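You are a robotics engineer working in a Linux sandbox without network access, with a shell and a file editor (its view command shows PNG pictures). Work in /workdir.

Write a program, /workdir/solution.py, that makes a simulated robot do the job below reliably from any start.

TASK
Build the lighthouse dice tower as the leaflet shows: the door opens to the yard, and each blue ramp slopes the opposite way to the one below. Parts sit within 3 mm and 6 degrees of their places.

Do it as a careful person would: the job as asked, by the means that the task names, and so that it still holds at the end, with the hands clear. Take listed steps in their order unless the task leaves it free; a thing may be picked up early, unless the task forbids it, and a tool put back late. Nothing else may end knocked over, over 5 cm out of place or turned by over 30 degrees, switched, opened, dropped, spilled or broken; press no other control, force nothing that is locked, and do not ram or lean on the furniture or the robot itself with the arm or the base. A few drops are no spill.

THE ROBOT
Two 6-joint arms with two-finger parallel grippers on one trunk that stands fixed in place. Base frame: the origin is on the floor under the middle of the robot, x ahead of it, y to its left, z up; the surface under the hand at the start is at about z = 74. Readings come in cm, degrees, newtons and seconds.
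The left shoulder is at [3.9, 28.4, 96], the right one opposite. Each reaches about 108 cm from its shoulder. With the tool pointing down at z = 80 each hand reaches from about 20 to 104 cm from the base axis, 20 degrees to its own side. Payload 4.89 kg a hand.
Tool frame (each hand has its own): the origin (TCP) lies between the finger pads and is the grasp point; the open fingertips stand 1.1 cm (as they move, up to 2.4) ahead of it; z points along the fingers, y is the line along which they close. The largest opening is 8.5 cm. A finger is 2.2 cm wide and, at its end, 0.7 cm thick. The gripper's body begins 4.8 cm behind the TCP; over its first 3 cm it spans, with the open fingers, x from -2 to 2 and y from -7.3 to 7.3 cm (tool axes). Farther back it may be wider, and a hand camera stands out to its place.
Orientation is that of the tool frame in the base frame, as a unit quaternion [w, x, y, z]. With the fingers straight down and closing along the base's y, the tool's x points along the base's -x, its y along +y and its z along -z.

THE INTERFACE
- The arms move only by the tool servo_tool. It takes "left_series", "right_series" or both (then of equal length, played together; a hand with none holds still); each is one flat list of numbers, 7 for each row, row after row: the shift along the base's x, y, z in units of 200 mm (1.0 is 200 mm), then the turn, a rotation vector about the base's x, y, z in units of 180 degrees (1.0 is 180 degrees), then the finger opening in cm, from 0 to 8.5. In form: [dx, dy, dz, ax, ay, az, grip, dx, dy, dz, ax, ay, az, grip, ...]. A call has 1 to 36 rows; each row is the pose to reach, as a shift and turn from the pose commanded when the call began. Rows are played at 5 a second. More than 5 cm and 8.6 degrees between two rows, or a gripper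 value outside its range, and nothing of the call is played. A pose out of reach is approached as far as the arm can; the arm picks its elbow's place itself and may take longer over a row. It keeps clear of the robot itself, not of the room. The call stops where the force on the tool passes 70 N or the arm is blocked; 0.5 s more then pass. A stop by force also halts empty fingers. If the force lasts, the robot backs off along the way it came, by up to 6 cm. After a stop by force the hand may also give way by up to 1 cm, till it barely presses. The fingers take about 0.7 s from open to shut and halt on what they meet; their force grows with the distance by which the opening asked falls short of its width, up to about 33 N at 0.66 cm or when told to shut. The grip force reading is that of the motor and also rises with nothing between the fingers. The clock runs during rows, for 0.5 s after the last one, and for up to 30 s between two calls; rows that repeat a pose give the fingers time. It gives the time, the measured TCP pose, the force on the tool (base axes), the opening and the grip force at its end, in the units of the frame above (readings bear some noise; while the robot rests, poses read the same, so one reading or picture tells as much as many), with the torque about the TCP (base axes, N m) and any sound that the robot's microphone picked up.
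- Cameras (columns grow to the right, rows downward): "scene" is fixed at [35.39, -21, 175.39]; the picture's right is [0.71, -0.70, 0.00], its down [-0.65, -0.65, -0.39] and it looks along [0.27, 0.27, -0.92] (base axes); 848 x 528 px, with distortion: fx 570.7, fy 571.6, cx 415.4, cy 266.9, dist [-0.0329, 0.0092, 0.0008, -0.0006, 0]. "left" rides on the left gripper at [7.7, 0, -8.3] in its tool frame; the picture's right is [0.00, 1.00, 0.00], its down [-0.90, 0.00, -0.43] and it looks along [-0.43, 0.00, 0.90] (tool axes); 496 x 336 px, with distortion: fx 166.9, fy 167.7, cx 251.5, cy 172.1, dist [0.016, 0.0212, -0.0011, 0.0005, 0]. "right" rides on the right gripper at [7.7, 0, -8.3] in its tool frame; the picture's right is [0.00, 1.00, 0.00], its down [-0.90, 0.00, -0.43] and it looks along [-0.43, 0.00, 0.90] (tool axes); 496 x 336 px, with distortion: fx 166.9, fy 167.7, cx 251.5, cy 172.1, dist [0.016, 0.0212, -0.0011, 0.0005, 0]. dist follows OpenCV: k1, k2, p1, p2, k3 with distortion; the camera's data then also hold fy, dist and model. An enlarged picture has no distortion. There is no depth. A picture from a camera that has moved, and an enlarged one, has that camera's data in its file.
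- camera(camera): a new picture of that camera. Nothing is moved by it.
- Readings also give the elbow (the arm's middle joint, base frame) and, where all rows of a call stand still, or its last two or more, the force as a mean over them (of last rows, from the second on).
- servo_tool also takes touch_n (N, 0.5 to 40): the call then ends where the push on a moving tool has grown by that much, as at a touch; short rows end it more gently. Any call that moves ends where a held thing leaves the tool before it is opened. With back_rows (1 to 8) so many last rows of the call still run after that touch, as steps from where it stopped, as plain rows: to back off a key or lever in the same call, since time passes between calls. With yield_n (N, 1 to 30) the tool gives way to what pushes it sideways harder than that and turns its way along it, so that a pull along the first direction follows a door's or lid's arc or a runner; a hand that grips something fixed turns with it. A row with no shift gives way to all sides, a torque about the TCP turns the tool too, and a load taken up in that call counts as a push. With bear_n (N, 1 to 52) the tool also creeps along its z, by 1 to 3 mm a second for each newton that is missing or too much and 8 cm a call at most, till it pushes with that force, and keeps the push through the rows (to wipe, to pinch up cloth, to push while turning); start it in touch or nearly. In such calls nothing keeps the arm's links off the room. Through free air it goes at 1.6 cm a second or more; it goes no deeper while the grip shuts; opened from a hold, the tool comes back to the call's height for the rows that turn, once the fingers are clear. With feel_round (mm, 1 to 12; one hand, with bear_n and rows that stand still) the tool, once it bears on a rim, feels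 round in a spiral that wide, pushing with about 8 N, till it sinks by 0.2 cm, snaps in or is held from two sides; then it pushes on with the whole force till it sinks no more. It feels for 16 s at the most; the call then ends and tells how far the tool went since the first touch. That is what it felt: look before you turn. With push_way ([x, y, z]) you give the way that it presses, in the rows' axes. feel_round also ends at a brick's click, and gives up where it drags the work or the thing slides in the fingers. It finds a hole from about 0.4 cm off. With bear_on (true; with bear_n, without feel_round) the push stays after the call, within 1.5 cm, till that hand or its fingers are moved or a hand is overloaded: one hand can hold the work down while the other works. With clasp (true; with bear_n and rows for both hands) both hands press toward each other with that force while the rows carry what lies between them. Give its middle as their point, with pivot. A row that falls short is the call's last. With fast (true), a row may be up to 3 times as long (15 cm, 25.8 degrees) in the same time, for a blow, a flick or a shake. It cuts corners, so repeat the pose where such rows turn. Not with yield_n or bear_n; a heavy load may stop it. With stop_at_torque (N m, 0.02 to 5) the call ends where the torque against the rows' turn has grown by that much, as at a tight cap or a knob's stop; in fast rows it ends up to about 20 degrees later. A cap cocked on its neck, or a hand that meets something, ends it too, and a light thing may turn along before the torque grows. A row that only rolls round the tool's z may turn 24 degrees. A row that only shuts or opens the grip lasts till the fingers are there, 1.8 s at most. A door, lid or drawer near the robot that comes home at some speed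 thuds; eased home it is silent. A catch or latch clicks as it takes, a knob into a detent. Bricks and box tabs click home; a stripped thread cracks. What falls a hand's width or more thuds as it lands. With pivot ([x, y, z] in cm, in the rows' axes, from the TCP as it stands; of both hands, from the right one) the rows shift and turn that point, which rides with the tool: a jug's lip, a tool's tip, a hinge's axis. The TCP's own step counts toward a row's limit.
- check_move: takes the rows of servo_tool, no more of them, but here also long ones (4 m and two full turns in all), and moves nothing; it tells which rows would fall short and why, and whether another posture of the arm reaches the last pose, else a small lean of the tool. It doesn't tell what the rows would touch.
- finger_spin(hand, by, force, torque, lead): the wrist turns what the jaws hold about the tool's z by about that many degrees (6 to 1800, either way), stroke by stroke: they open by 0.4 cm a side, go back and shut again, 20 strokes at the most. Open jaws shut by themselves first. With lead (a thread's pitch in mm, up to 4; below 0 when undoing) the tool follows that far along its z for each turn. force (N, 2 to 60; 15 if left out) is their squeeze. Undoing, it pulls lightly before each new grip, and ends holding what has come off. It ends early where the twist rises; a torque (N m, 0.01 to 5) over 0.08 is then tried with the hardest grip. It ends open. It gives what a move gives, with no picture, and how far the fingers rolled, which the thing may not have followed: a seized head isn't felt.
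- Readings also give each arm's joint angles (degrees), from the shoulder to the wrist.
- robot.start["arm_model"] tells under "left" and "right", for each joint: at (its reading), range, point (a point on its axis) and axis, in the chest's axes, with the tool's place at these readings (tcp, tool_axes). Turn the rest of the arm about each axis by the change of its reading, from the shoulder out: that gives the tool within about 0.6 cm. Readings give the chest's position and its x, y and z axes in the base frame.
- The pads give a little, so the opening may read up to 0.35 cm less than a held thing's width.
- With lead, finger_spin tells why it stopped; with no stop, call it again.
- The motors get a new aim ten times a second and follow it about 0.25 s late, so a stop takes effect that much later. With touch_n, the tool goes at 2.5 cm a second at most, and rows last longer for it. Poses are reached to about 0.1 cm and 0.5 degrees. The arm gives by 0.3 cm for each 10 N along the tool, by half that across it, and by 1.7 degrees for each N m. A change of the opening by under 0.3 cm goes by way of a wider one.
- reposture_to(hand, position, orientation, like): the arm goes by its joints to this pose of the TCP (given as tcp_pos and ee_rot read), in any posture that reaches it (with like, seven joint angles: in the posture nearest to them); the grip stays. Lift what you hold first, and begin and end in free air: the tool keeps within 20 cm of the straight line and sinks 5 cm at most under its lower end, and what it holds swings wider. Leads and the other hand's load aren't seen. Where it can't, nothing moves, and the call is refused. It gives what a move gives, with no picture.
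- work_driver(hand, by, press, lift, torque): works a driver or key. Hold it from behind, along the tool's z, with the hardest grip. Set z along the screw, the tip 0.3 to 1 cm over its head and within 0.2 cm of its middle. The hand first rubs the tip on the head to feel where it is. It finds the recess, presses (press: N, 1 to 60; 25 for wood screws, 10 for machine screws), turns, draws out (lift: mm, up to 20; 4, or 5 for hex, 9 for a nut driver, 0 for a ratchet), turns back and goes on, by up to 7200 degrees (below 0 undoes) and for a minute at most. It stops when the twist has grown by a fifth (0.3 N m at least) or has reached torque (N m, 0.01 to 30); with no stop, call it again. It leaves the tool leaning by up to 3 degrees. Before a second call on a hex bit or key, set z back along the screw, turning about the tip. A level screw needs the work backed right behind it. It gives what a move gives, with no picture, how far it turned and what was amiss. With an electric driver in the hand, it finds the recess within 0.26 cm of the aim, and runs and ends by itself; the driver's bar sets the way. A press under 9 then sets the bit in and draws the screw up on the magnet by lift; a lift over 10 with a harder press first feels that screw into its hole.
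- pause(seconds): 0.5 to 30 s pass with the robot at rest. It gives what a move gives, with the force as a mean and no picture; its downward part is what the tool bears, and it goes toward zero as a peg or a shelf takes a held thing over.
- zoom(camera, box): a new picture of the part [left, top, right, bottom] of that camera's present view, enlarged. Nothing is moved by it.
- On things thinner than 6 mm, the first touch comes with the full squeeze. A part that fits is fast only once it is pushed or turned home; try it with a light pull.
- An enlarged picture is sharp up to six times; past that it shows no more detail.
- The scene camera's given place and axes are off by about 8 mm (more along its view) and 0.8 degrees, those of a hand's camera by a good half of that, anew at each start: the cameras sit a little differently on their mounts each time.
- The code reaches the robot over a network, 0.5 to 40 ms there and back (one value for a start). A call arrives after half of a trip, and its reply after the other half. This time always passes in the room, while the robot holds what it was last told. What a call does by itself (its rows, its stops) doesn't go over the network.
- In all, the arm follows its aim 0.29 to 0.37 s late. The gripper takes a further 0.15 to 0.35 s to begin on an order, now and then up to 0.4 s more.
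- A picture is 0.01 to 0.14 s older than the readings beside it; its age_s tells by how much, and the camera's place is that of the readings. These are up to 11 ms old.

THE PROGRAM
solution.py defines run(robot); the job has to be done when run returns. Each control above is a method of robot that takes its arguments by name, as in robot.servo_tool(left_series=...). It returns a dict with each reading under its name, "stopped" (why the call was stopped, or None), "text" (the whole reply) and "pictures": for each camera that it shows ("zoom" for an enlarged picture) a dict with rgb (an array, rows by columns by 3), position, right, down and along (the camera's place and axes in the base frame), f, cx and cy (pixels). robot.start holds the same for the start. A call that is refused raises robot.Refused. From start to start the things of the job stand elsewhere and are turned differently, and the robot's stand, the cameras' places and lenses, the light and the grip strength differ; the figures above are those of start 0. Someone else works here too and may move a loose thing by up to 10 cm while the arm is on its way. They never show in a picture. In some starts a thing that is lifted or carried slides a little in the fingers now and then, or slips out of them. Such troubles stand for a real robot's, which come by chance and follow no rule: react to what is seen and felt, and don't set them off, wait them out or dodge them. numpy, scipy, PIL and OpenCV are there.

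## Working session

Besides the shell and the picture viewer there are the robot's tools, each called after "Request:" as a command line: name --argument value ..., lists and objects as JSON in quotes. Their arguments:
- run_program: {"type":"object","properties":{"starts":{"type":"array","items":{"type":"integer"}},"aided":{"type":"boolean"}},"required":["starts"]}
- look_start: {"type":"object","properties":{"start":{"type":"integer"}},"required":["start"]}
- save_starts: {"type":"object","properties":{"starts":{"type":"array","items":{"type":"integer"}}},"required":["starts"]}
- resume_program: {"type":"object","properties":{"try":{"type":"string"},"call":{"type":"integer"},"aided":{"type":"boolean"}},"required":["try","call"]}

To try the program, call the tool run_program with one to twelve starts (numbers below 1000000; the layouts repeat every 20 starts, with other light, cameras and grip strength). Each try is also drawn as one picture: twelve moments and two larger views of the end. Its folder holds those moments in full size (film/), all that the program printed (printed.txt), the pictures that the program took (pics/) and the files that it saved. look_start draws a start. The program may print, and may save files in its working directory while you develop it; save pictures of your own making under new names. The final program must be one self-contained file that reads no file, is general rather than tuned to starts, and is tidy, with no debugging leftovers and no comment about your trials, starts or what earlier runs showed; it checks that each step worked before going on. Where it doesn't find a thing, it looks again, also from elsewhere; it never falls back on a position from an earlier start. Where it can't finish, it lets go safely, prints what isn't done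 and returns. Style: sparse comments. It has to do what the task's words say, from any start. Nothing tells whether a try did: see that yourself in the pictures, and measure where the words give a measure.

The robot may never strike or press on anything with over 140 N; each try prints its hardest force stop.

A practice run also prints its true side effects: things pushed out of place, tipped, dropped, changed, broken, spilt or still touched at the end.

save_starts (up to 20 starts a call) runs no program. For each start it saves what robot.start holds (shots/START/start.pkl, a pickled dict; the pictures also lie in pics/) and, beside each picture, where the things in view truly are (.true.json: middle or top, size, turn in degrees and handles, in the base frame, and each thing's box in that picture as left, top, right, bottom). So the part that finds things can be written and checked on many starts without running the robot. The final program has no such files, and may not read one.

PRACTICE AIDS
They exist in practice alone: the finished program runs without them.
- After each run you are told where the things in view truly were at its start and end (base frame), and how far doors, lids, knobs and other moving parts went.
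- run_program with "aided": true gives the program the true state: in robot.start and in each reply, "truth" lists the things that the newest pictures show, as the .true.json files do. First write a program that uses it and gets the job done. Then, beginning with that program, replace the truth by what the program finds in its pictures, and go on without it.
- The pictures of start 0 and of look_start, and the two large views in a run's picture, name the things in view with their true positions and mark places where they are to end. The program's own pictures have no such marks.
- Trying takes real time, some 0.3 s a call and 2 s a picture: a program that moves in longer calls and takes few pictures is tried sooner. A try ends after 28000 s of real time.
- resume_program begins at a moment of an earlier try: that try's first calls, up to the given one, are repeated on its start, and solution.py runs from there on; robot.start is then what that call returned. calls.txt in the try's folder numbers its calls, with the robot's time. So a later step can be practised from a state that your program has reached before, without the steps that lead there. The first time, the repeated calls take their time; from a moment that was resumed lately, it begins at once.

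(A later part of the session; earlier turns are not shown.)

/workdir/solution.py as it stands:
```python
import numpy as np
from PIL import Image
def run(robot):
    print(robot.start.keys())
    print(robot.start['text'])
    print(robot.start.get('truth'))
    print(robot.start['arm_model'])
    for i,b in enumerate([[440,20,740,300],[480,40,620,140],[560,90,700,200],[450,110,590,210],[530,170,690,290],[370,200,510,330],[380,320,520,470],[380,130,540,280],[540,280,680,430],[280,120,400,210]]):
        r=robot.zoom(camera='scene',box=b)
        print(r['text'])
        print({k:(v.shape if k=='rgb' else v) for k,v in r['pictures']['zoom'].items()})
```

```bash
cd /workdir; python3 -c "
import cv2,numpy as np
for k in range(5):
    ims=[cv2.imread(f'shots/{s}/pics/000_scene.png') for s in range(4*k,4*k+4)]
    print([i.shape for i in ims])
    ims=[cv2.resize(i,(848,528)) for i in ims]
    cv2.imwrite(f'pics/m{k}.png',np.vstack([np.hstack(ims[:2]),np.hstack(ims[2:])]))
"
```

```text
[(528, 848, 3), (528, 848, 3), (528, 848, 3), (528, 848, 3)]
[(528, 848, 3), (528, 848, 3), (528, 848, 3), (528, 848, 3)]
[(528, 848, 3), (528, 848, 3), (528, 848, 3), (528, 848, 3)]
[(528, 848, 3), (528, 848, 3), (528, 848, 3), (528, 848, 3)]
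[(528, 848, 3), (528, 848, 3), (528, 848, 3), (528, 848, 3)]
```

View /workdir/pics/m0.png

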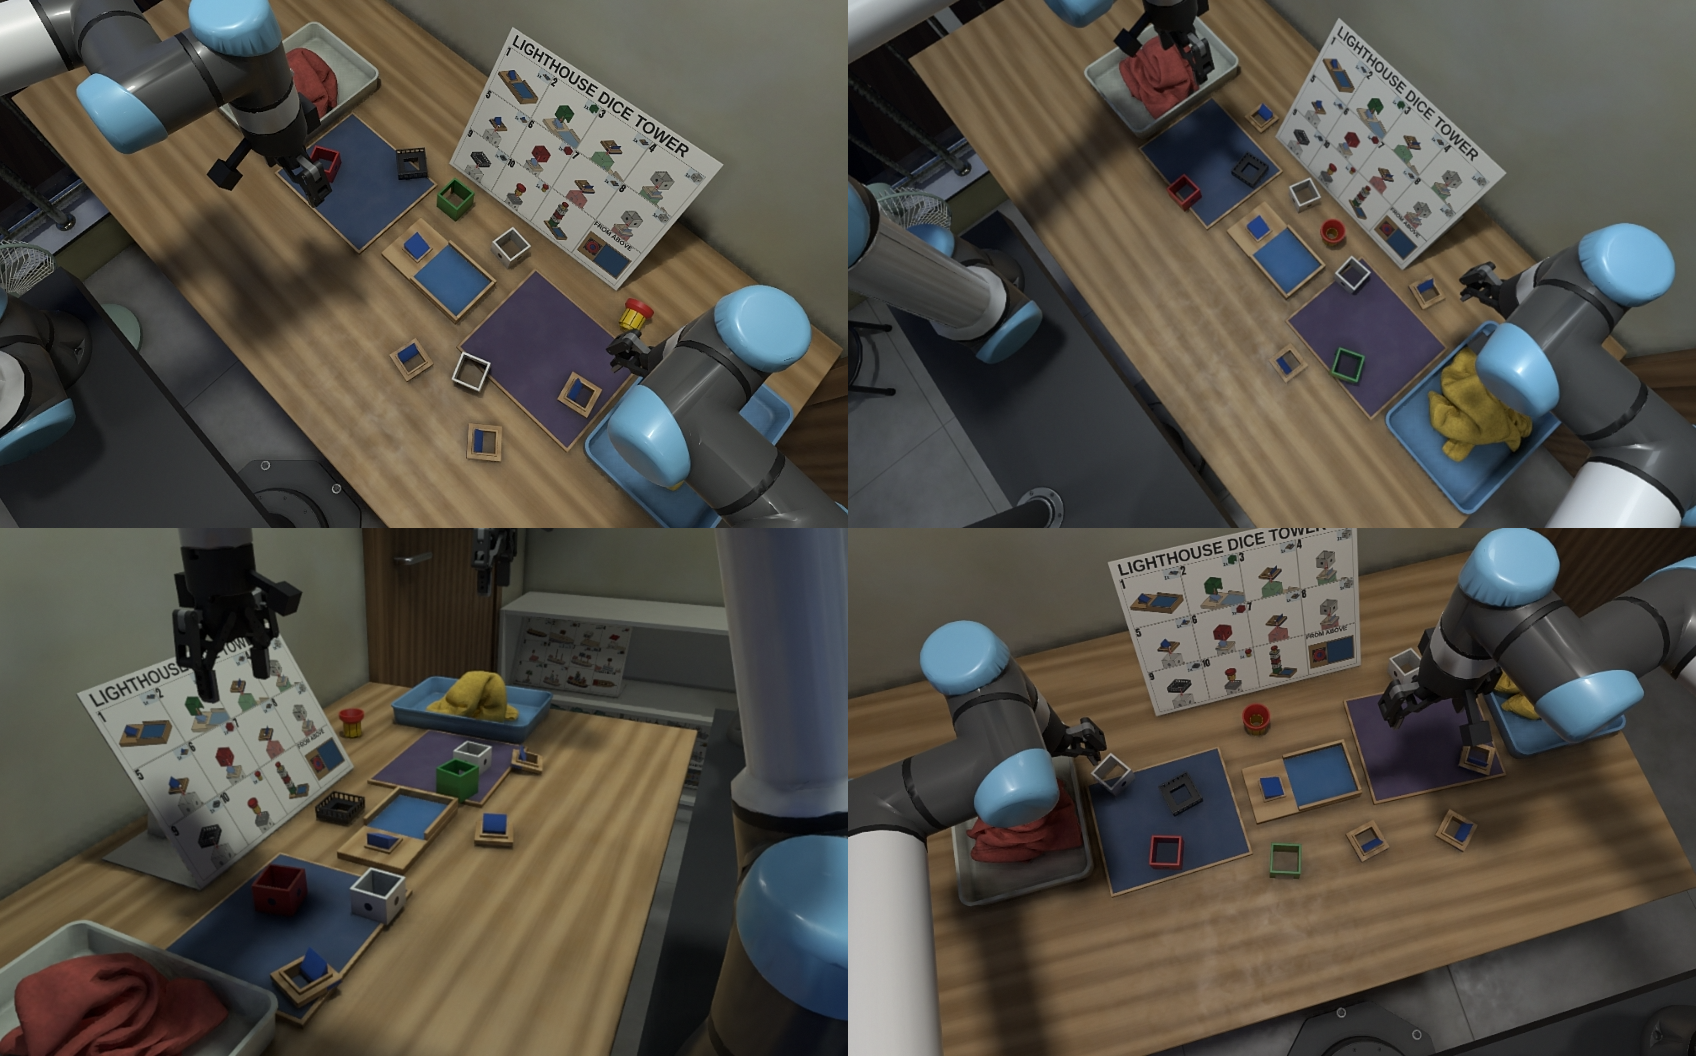

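View /workdir/pics/m1.png

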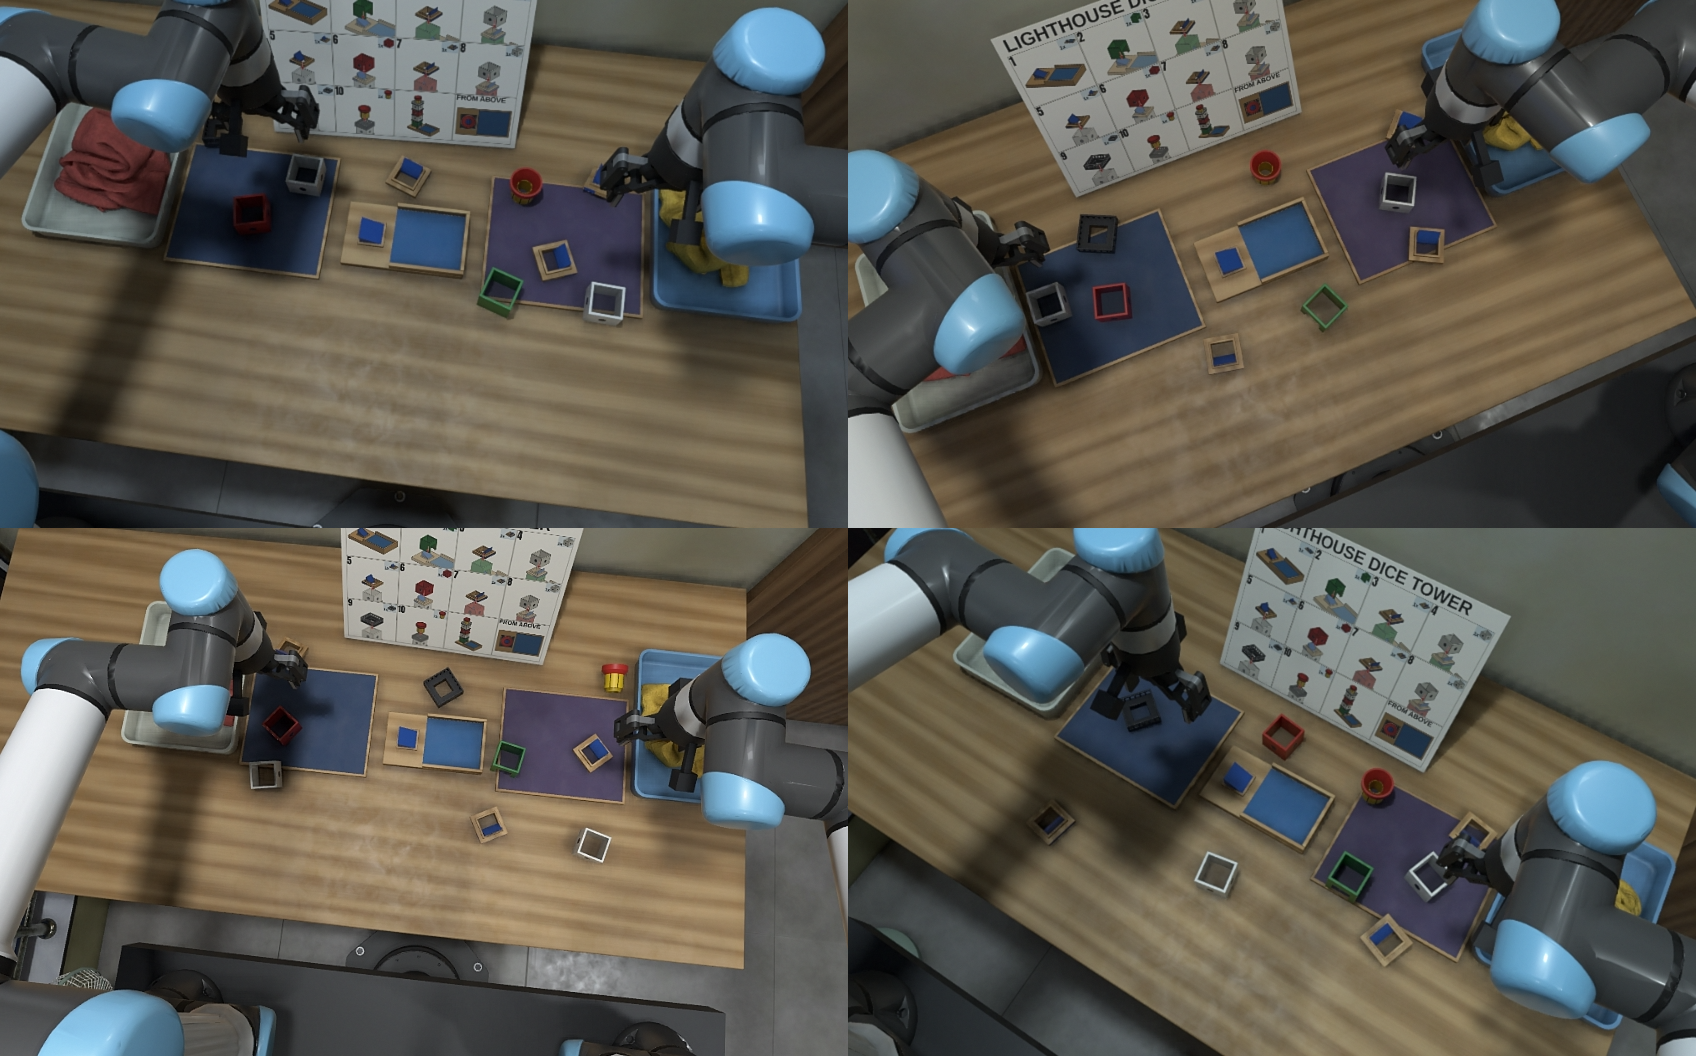

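View /workdir/pics/m4.png

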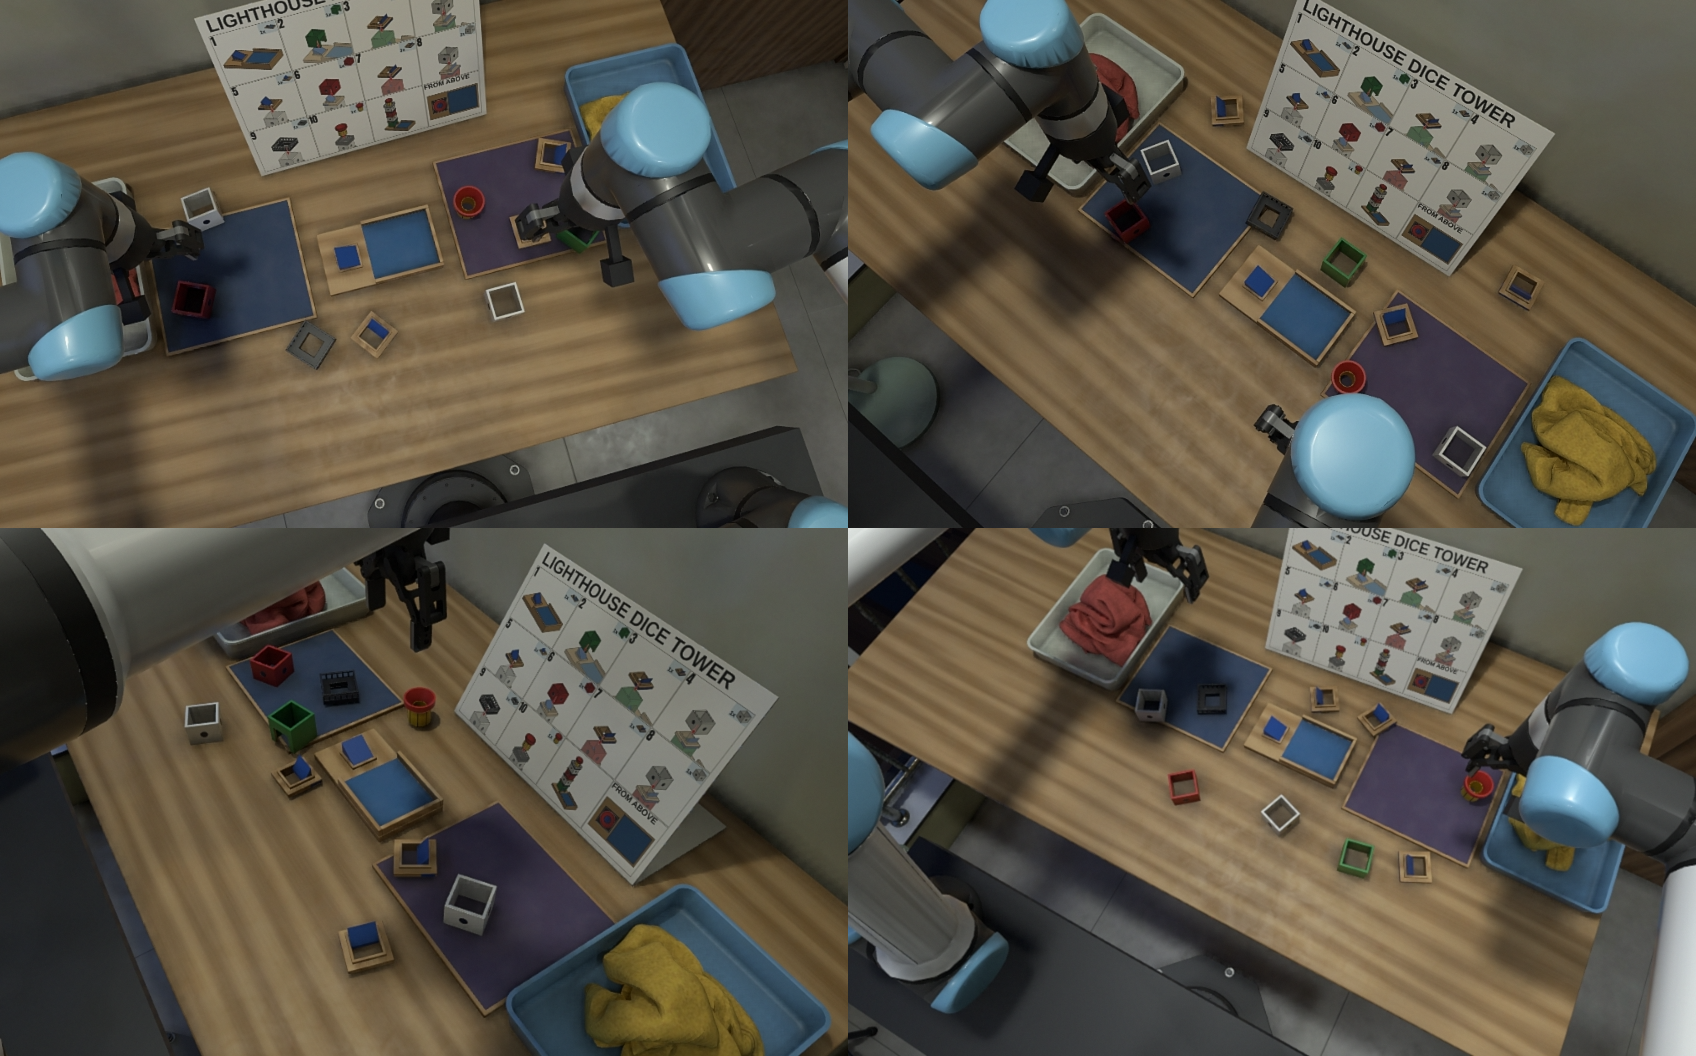

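```bash
cd /workdir; cat > base.py <<'EOF'
import numpy as np, cv2, pickle, time
from scipy.spatial.transform import Rotation as Rot
def q2R(q): return Rot.from_quat([q[1],q[2],q[3],q[0]]).as_matrix()
def R2q(R):
    q=Rot.from_matrix(R).as_quat(); return [q[3],q[0],q[1],q[2]]
def Rz(a): return Rot.from_euler('z',a,degrees=True).as_matrix()
def Ry(a): return Rot.from_euler('y',a,degrees=True).as_matrix()
def Rx(a): return Rot.from_euler('x',a,degrees=True).as_matrix()
DOWN=np.diag([-1.,1,-1])
class B:
    def __init__(s,robot):
        s.r=robot; s.last=robot.start; s.grip={'left':8.5,'right':8.5}
    def pose(s,h): return np.array(s.last[h+'_tcp_pos']),q2R(s.last[h+'_ee_rot'])
    def move(s,h,p,R=None,g=None,step=4.,**kw):
        p0,R0=s.pose(h)
        if R is None: R=R0
        if p is None: p=p0
        if g is not None: s.grip[h]=g
        d=np.array(p)-p0; rv=Rot.from_matrix(R@R0.T).as_rotvec(degrees=True)
        n=int(max(1,np.ceil(np.linalg.norm(d)/step),np.ceil(np.linalg.norm(rv)/8)))
        rows=[]
        for i in list(range(1,n+1))+[n]:
            rows+=list(d*i/n/20)+list(rv*i/n/180)+[s.grip[h]]
        t=time.time()
        s.last=s.r.servo_tool(**{h+'_series':[float(x) for x in rows]},**kw)
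        print('move',h,np.round(p,2),s.last[h+'_tcp_pos'],s.last[h+'_ee_rot'],s.last['stopped'],s.last[h+'_contact_force'],s.last[h+'_opening'],list(s.last['pictures']),round(time.time()-t,1))
        return s.last
    def zoomat(s,h,P,w):
        c=s.r.camera(camera=h)['pictures'][h]
        d=np.array(P)-c['position']; z=d@c['along']
        u=c['cx']+c['f']*(d@c['right'])/z; v=c['cy']+c['f']*(d@c['down'])/z
        r=c['f']*w/z/2
        return s.r.zoom(camera=h,box=[int(u-r*1.47),int(v-r),int(u+r*1.47),int(v+r)])
    def lookpose(s,P,az,el,dist):
        # camera looks at P, travelling direction azimuth az, el degrees below level
        R=Rz(az)@Ry(-(90-el-25.5))@DOWN
        along=R@np.array([-0.43,0,0.903])
        return np.array(P)-along*dist-R@np.array([7.7,0,-8.3]),R
EOF
cat base.py > solution.py; cat >> solution.py <<'EOF'
def run(robot):
    b=B(robot)
    P=[49.6,-20.9,75.6]
    b.move('right',[50,-22,95])
    print(b.last['text'])
    for az,el,dist in [(0,64.5,22),(40,35,20),(-50,35,20),(130,35,20)]:
        p,R=b.lookpose(P,az,el,dist)
        b.move('right',p+[0,0,0],R)
        r=b.zoomat('right',P,8); print(r['text'])
EOF
```

```text
(no output)
```

Request:
run_program --starts '[0]' --aided true

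```text
start 0: the program ran to its end; ended at 13 s after 13 calls; force stops 0; side effects: none; picture: runs/003_start0/film.png
truly, at the start (base frame, cm): green door storey middle [79.4, 14.5, 76.5], turned 92.0 degrees; ramp deck middle [50.9, -2.0, 75.6], turned -101.0 degrees; white storey middle [79.4, -0.1, 76.0], turned -97.0 degrees; ramp deck middle [49.6, -20.9, 75.6], turned -50.0 degrees; red storey middle [66.3, 38.9, 76.9], turned -153.0 degrees; ramp deck middle [67.0, -27.2, 76.5], turned -79.0 degrees; white storey middle [56.5, -11.3, 76.6], turned 22.0 degrees; black gallery middle [79.2, 26.6, 76.2], turned 141.0 degrees; yellow lamp room middle [84.7, -25.4, 76.3], turned -80.0 degrees; yellow t-shirt middle [75.6, -43.4, 77.6]; purple parts board middle [69.3, -19.0, 74.4], turned -90.0 degrees; blue wash tub middle [74.8, -43.8, 76.2], turned 90.0 degrees; dice yard middle [66.8, 7.0, 75.9], turned -90.0 degrees; blue parts board middle [69.3, 33.0, 74.4], turned -90.0 degrees
truly, at the end (base frame, cm): green door storey middle [79.4, 14.5, 76.5], turned 92.0 degrees; ramp deck middle [50.9, -2.0, 75.6], turned -101.0 degrees; white storey middle [79.4, -0.1, 76.0], turned -97.0 degrees; ramp deck middle [49.6, -20.9, 75.6], turned -50.0 degrees; red storey middle [66.3, 38.9, 76.9], turned -153.0 degrees; ramp deck middle [67.0, -27.2, 76.5], turned -79.0 degrees; white storey middle [56.5, -11.3, 76.6], turned 22.0 degrees; black gallery middle [79.2, 26.6, 76.2], turned 141.0 degrees; yellow lamp room middle [84.7, -25.4, 76.3], turned -80.0 degrees; purple parts board middle [69.3, -19.0, 74.4], turned -90.0 degrees; yellow t-shirt middle [75.6, -43.4, 77.6]; blue wash tub middle [74.8, -43.8, 76.2], turned 90.0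 degrees; dice yard middle [66.8, 7.0, 75.9], turned -90.0 degrees; blue parts board middle [69.3, 33.0, 74.4], turned -90.0 degrees
move right [ 50 -22  95] [49.94, -22.01, 94.99] [0.001, 0.0, 1.0, 0.0] None [-1.0, -0.4, 0.2] 8.5 [] 2.1
clock: 1.9
left_tcp_pos: [51.84, 21.34, 108.26]
left_ee_rot: [0.0, 0.0, 1.0, 0.0]
left_contact_force: [0.2, 0.3, 0.0]
left_wrist_torque: [-0.04, -0.02, 0.0]
left_opening: 8.52
left_gripper_force: 0.0
left_joint angles: [8.8, -0.4, 0.0, 99.2, 98.9, 90.0, 8.8]
left_elbow: [5.58, 41.18, 138.57]
right_tcp_pos: [49.94, -22.01, 94.99]
right_ee_rot: [0.001, 0.0, 1.0, 0.0]
right_contact_force: [-1.0, -0.4, 0.2]
right_wrist_torque: [-0.01, -0.01, 0.03]
right_opening: 8.5
right_gripper_force: 0.0
right_joint angles: [8.4, 3.0, 0.0, 116.4, 119.5, 90.0, 8.3]
right_elbow: [7.97, -41.19, 138.17]
right joints allow a turn about the tool's z of: [160.0, -180.0]
chest position: [0.0, 0.0, 95.99]
chest axes: [[1.0, -0.0001, 0.0], [0.0001, 1.0, 0.0], [0.0, 0.0, 1.0]]
move right [ 47.84 -20.9   87.17] [47.83, -20.86, 87.19] [0.0, 0.0, 1.0, 0.0] None [-0.6, -0.8, 0.8] 8.5 [] 1.6
5.44 times; it has an f, cx and cy of its own
move right [ 45.32 -24.49  83.65] [45.33, -24.54, 83.5] [0.239, -0.333, 0.908, 0.087] None [0.1, -0.1, 0.1] 8.5 [] 2.5
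4.89 times; it has an f, cx and cy of its own
move right [ 46.01 -16.62  83.65] [46.05, -16.63, 83.82] [0.233, 0.411, 0.875, -0.108] None [0.4, 0.2, 0.2] 8.5 [] 3.1
4.96 times; it has an f, cx and cy of its own
move right [ 53.19 -25.18  83.65] [50.72, -22.43, 83.68] [0.021, 0.961, 0.116, -0.251] None [1.2, -0.7, 0.2] 8.5 [] 4.3
4.02 times; it has an f, cx and cy of its own
```

```bash
cd /workdir; ls runs/003_start0/pics; cat runs/003_start0/calls.txt | cut -c1-200; cat > mont.py <<'EOF'
import cv2,numpy as np,sys
def mont(files,out,cols=2,w=None):
    ims=[cv2.imread(f) if isinstance(f,str) else f for f in files]
    H=max(i.shape[0] for i in ims);W=max(i.shape[1] for i in ims)
    if w: 
        ims=[cv2.resize(i,(w,int(i.shape[0]*w/i.shape[1])),interpolation=cv2.INTER_AREA if w<i.shape[1] else cv2.INTER_CUBIC) for i in ims]
        H=max(i.shape[0] for i in ims);W=w
    rows=(len(ims)+cols-1)//cols
    M=np.zeros((rows*H,cols*W,3),np.uint8)
    for k,i in enumerate(ims): M[k//cols*H:k//cols*H+i.shape[0],k%cols*W:k%cols*W+i.shape[1]]=i
    cv2.imwrite(out,M)
if __name__=='__main__':
    mont(sys.argv[4:],sys.argv[1],int(sys.argv[2]),int(sys.argv[3]))
EOF
python3 mont.py pics/a.png 2 700 runs/003_start0/pics/*zoom.png; cat runs/003_start0/pics/003_zoom.json
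```

```text
000_left.json
000_left.png
000_right.json
000_right.png
000_scene.json
000_scene.png
003_right.json
003_right.png
004_zoom.json
004_zoom.png
007_right.json
007_right.png
008_zoom.json
008_zoom.png
010_right.json
010_right.png
011_zoom.json
011_zoom.png
014_right.json
014_right.png
015_zoom.json
015_zoom.png
1 1.9 s servo_tool
2 3.3 s servo_tool
3 3.3 s camera
4 3.3 s zoom
5 5.5 s servo_tool
6 5.5 s camera
7 5.6 s zoom
8 8.8 s servo_tool
9 8.8 s camera
10 8.8 s zoom
11 12.6 s servo_tool
12 12.6 s camera
13 12.7 s zoomcat: runs/003_start0/pics/003_zoom.json: No such file or directory
```

View /workdir/pics/a.png

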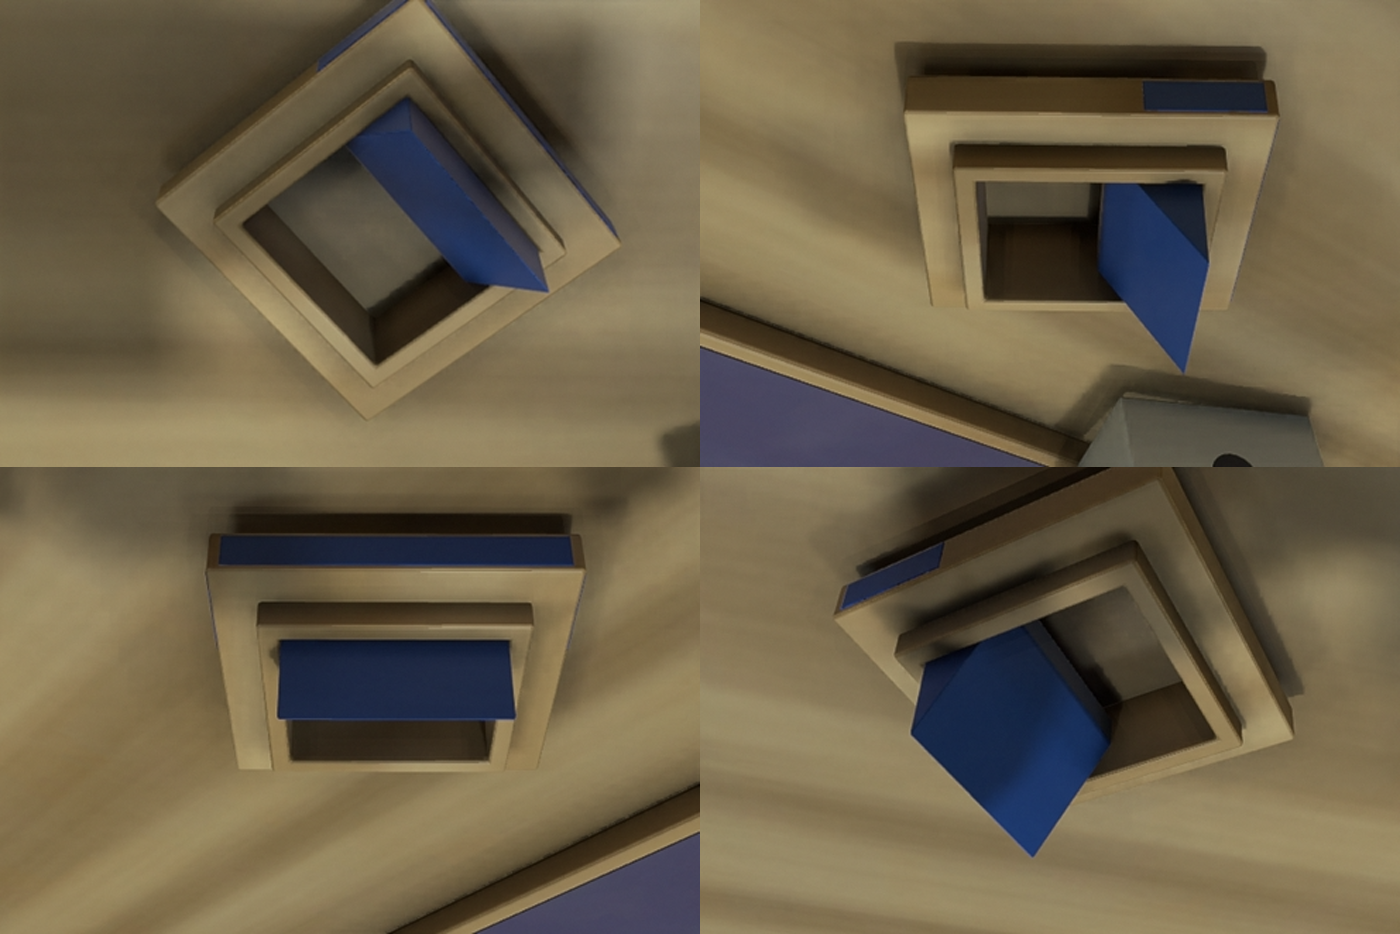

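```bash
cd /workdir; cat base.py > solution.py; cat >> solution.py <<'EOF'
def run(robot):
    b=B(robot)
    H=np.array([52,0,100.])
    items=[([58.8,-24.0],-90,78.2,76.2),([65.2,-14.5],-40,80.1,79.3),([56.2,-31.8],-142,79.9,79.9),([47.7,-16],0,78,78.3),([49,16.9],-136,76.6,76.8)]
    b.move('left',[50,40,105])
    for xy,yaw,top,gz in items:
        if top==78.2: gz=77.3
        a=(yaw+45)%90-45
        b.move('right',[xy[0],xy[1],90],Rz(a)@DOWN,7.5)
        b.move('right',[xy[0],xy[1],gz],Rz(a)@DOWN,step=2)
        b.move('right',None,None,0)
        b.move('right',None,None,0)
        print('grip',b.last['right_opening'],b.last['right_gripper_force'])
        robot.camera(camera='right')
        b.move('right',[xy[0],xy[1],92])
        b.move('right',H,Rz(-90)@DOWN)
        P=H-[0,0,1.5]
        p,R=b.lookpose(P,-90,0,22)
        b.move('left',p+[0,15,0],R)
        b.move('left',p,R)
        b.zoomat('left',P,8)
        b.move('right',H,Rx(50)@Rz(-90)@DOWN)
        b.zoomat('left',H+[0,1,-1],8)
        b.move('right',H,Rz(-45)@DOWN)
        b.zoomat('left',P,8)
        b.move('left',p+[0,25,5],R)
        b.move('right',[xy[0],xy[1],92],Rz(a)@DOWN)
        b.move('right',[xy[0],xy[1],gz+.1],Rz(a)@DOWN,step=2)
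        b.move('right',None,None,7.5)
        b.move('right',[xy[0],xy[1],92],Rz(a)@DOWN)
EOF
```

```text
(no output)
```

Request:
run_program --starts '[16]' --aided true

```text
start 16: the program ran to its end; ended at 164 s after 111 calls; force stops 0; side effects: none; picture: runs/004_start16/film.png
truly, at the start (base frame, cm): green door storey middle [56.2, -31.8, 77.4], turned -142.0 degrees; ramp deck middle [48.0, 6.3, 75.6], turned 128.0 degrees; white storey middle [76.0, 29.7, 76.8], turned 99.0 degrees; ramp deck middle [58.8, -24.0, 76.5], turned -90.0 degrees; red storey middle [61.0, 34.0, 76.9], turned -23.0 degrees; ramp deck middle [70.6, -31.8, 76.5], turned 66.0 degrees; white storey middle [47.7, -16.0, 76.0], turned 0.0 degrees; black gallery middle [49.0, 16.9, 75.3], turned -136.0 degrees; yellow lamp room middle [65.2, -14.5, 77.5], turned -40.0 degrees; blue parts board middle [64.3, 28.0, 74.4], turned -90.0 degrees; red t-shirt middle [69.0, 52.4, 77.6]; purple parts board middle [64.3, -24.0, 74.4], turned -90.0 degrees; white wash tub middle [69.8, 52.8, 76.2], turned 90.0 degrees; dice yard middle [61.8, 2.0, 75.9], turned -90.0 degrees; yellow t-shirt middle [70.6, -48.4, 77.6]
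truly, at the end (base frame, cm): green door storey middle [56.2, -31.8, 77.4], turned -142.0 degrees; ramp deck middle [48.0, 6.3, 75.6], turned 128.0 degrees; white storey middle [76.0, 29.7, 76.8], turned 99.0 degrees; ramp deck middle [58.8, -24.0, 76.5], turned -90.0 degrees; red storey middle [61.0, 34.0, 76.9], turned -23.0 degrees; ramp deck middle [70.6, -31.8, 76.5], turned 66.0 degrees; white storey middle [47.9, -16.0, 76.0], turned 0.0 degrees; black gallery middle [49.0, 16.8, 75.3], turned -136.0 degrees; yellow lamp room middle [65.1, -14.3, 77.5], turned -40.0 degrees; blue parts board middle [64.3, 28.0, 74.4], turned -90.0 degrees; dice yard middle [61.8, 2.0, 75.9], turned -90.0 degrees; red t-shirt middle [69.0, 52.4, 77.6]; white wash tub middle [69.8, 52.8, 76.2], turned 90.0 degrees
4, 0.641, 0.302] None [0.4, -0.5, 0.1] 5.16 [] 2.3
move right [ 52.   0. 100.] [52.04, 0.04, 99.97] [0.001, 0.384, 0.924, -0.005] None [0.2, 0.5, -0.4] 5.16 [] 3.0
move left [ 52.    36.2  106.89] [51.92, 36.06, 106.84] [0.377, 0.599, 0.597, -0.377] None [-0.1, -0.6, -0.5] 8.52 [] 3.3
move right [ 47.7 -16.   92. ] [47.59, -16.05, 92.1] [-0.003, 0.0, 1.0, 0.003] None [-0.2, 0.2, 0.2] 5.16 [] 2.9
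move right [ 47.7 -16.   78.4] [47.79, -15.98, 78.84] [0.002, 0.0, 1.0, -0.002] None [-3.0, -1.8, 15.7] 5.16 [] 2.9
move right [ 47.79 -15.98  78.84] [47.8, -15.98, 78.85] [0.001, 0.0, 1.0, -0.002] None [-0.7, -0.4, 0.3] 7.54 [] 3.0
move right [ 47.7 -16.   92. ] [47.57, -15.89, 91.49] [0.001, 0.0, 1.0, -0.002] None [-0.4, -0.1, 1.1] 7.54 [] 1.3
move right [49.  16.9 90. ] [49.02, 16.88, 89.93] [-0.002, -0.374, 0.927, 0.001] None [0.1, 0.1, -0.7] 7.5 [] 2.0
move right [49.  16.9 76.8] [49.09, 16.82, 76.83] [-0.001, -0.374, 0.928, 0.002] None [-0.4, 0.6, 0.8] 7.5 [] 3.1
move right [49.09 16.82 76.83] [49.08, 16.82, 76.86] [-0.001, -0.375, 0.927, 0.002] None [-0.2, 0.2, 0.3] 6.01 [] 2.3
move right [49.08 16.82 76.86] [49.08, 16.82, 76.86] [-0.001, -0.375, 0.927, 0.002] None [0.1, -1.6, -0.4] 6.01 [] 1.2
grip 6.01 24.4
move right [49.  16.9 92. ] [49.01, 16.9, 91.98] [-0.001, -0.375, 0.927, 0.002] None [0.9, 0.2, -1.0] 6.01 [] 2.8
move right [ 52.   0. 100.] [51.98, -0.01, 100.0] [-0.001, 0.705, 0.709, -0.003] None [-0.3, 0.5, -0.2] 6.01 [] 5.9
move left [ 52.    26.2  101.89] [51.89, 26.21, 101.93] [0.379, 0.596, 0.6, -0.376] None [0.7, -0.6, -0.4] 8.52 [] 1.7
move left [ 52.    11.2  101.89] [52.03, 11.37, 101.78] [0.375, 0.599, 0.599, -0.377] None [-0.8, -0.5, -0.2] 8.52 [] 1.9
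move right [ 52.   0. 100.] [52.06, 0.05, 100.06] [-0.298, 0.642, 0.64, 0.298] None [0.9, 0.5, -0.8] 6.01 [] 3.0
move right [ 52.   0. 100.] [51.98, 0.01, 100.0] [0.001, 0.383, 0.924, 0.0] None [0.0, 0.5, -0.4] 6.01 [] 3.6
move left [ 52.    36.2  106.89] [51.99, 36.01, 106.9] [0.379, 0.598, 0.597, -0.378] None [0.8, 0.3, -0.2] 8.52 [] 3.7
move right [49.  16.9 92. ] [48.91, 16.83, 91.98] [0.001, -0.375, 0.927, 0.001] None [0.1, 0.1, -0.6] 6.01 [] 3.9
move right [49.  16.9 76.9] [49.02, 16.91, 76.92] [-0.003, -0.375, 0.927, -0.002] None [0.0, 0.0, 0.1] 6.01 [] 3.2
move right [49.02 16.91 76.92] [49.02, 16.91, 76.92] [-0.003, -0.375, 0.927, -0.002] None [0.8, 0.3, 0.0] 7.53 [] 2.2
move right [49.  16.9 92. ] [48.95, 16.97, 91.99] [0.0, -0.375, 0.927, -0.001] None [-0.1, 0.6, 1.0] 7.53 [] 1.8
```

```bash
cd /workdir; grep grip runs/004_start16/printed.txt; cd runs/004_start16/pics; ls *zoom.png *right.png| tr '\n' ' '; python3 ../../../mont.py ../../../pics/a.png 3 620 $(ls *zoom.png | head -9);  python3 ../../../mont.py ../../../pics/b.png 3 620 $(ls *zoom.png | tail -6); python3 ../../../mont.py ../../../pics/c.png 3 496 $(ls *right.png)
```

```text
grip 5.81 25.2
grip 5.15 24.6
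grip 5.18 24.4
grip 5.16 24.9
grip 6.01 24.4
000_right.png 007_right.png 015_zoom.png 018_zoom.png 022_zoom.png 035_right.png 042_zoom.png 045_zoom.png 049_zoom.png 062_right.png 069_zoom.png 073_zoom.png 076_zoom.png 090_right.png 097_zoom.png 100_zoom.png 104_zoom.png 116_right.png 124_zoom.png 127_zoom.png 130_zoom.png 
```

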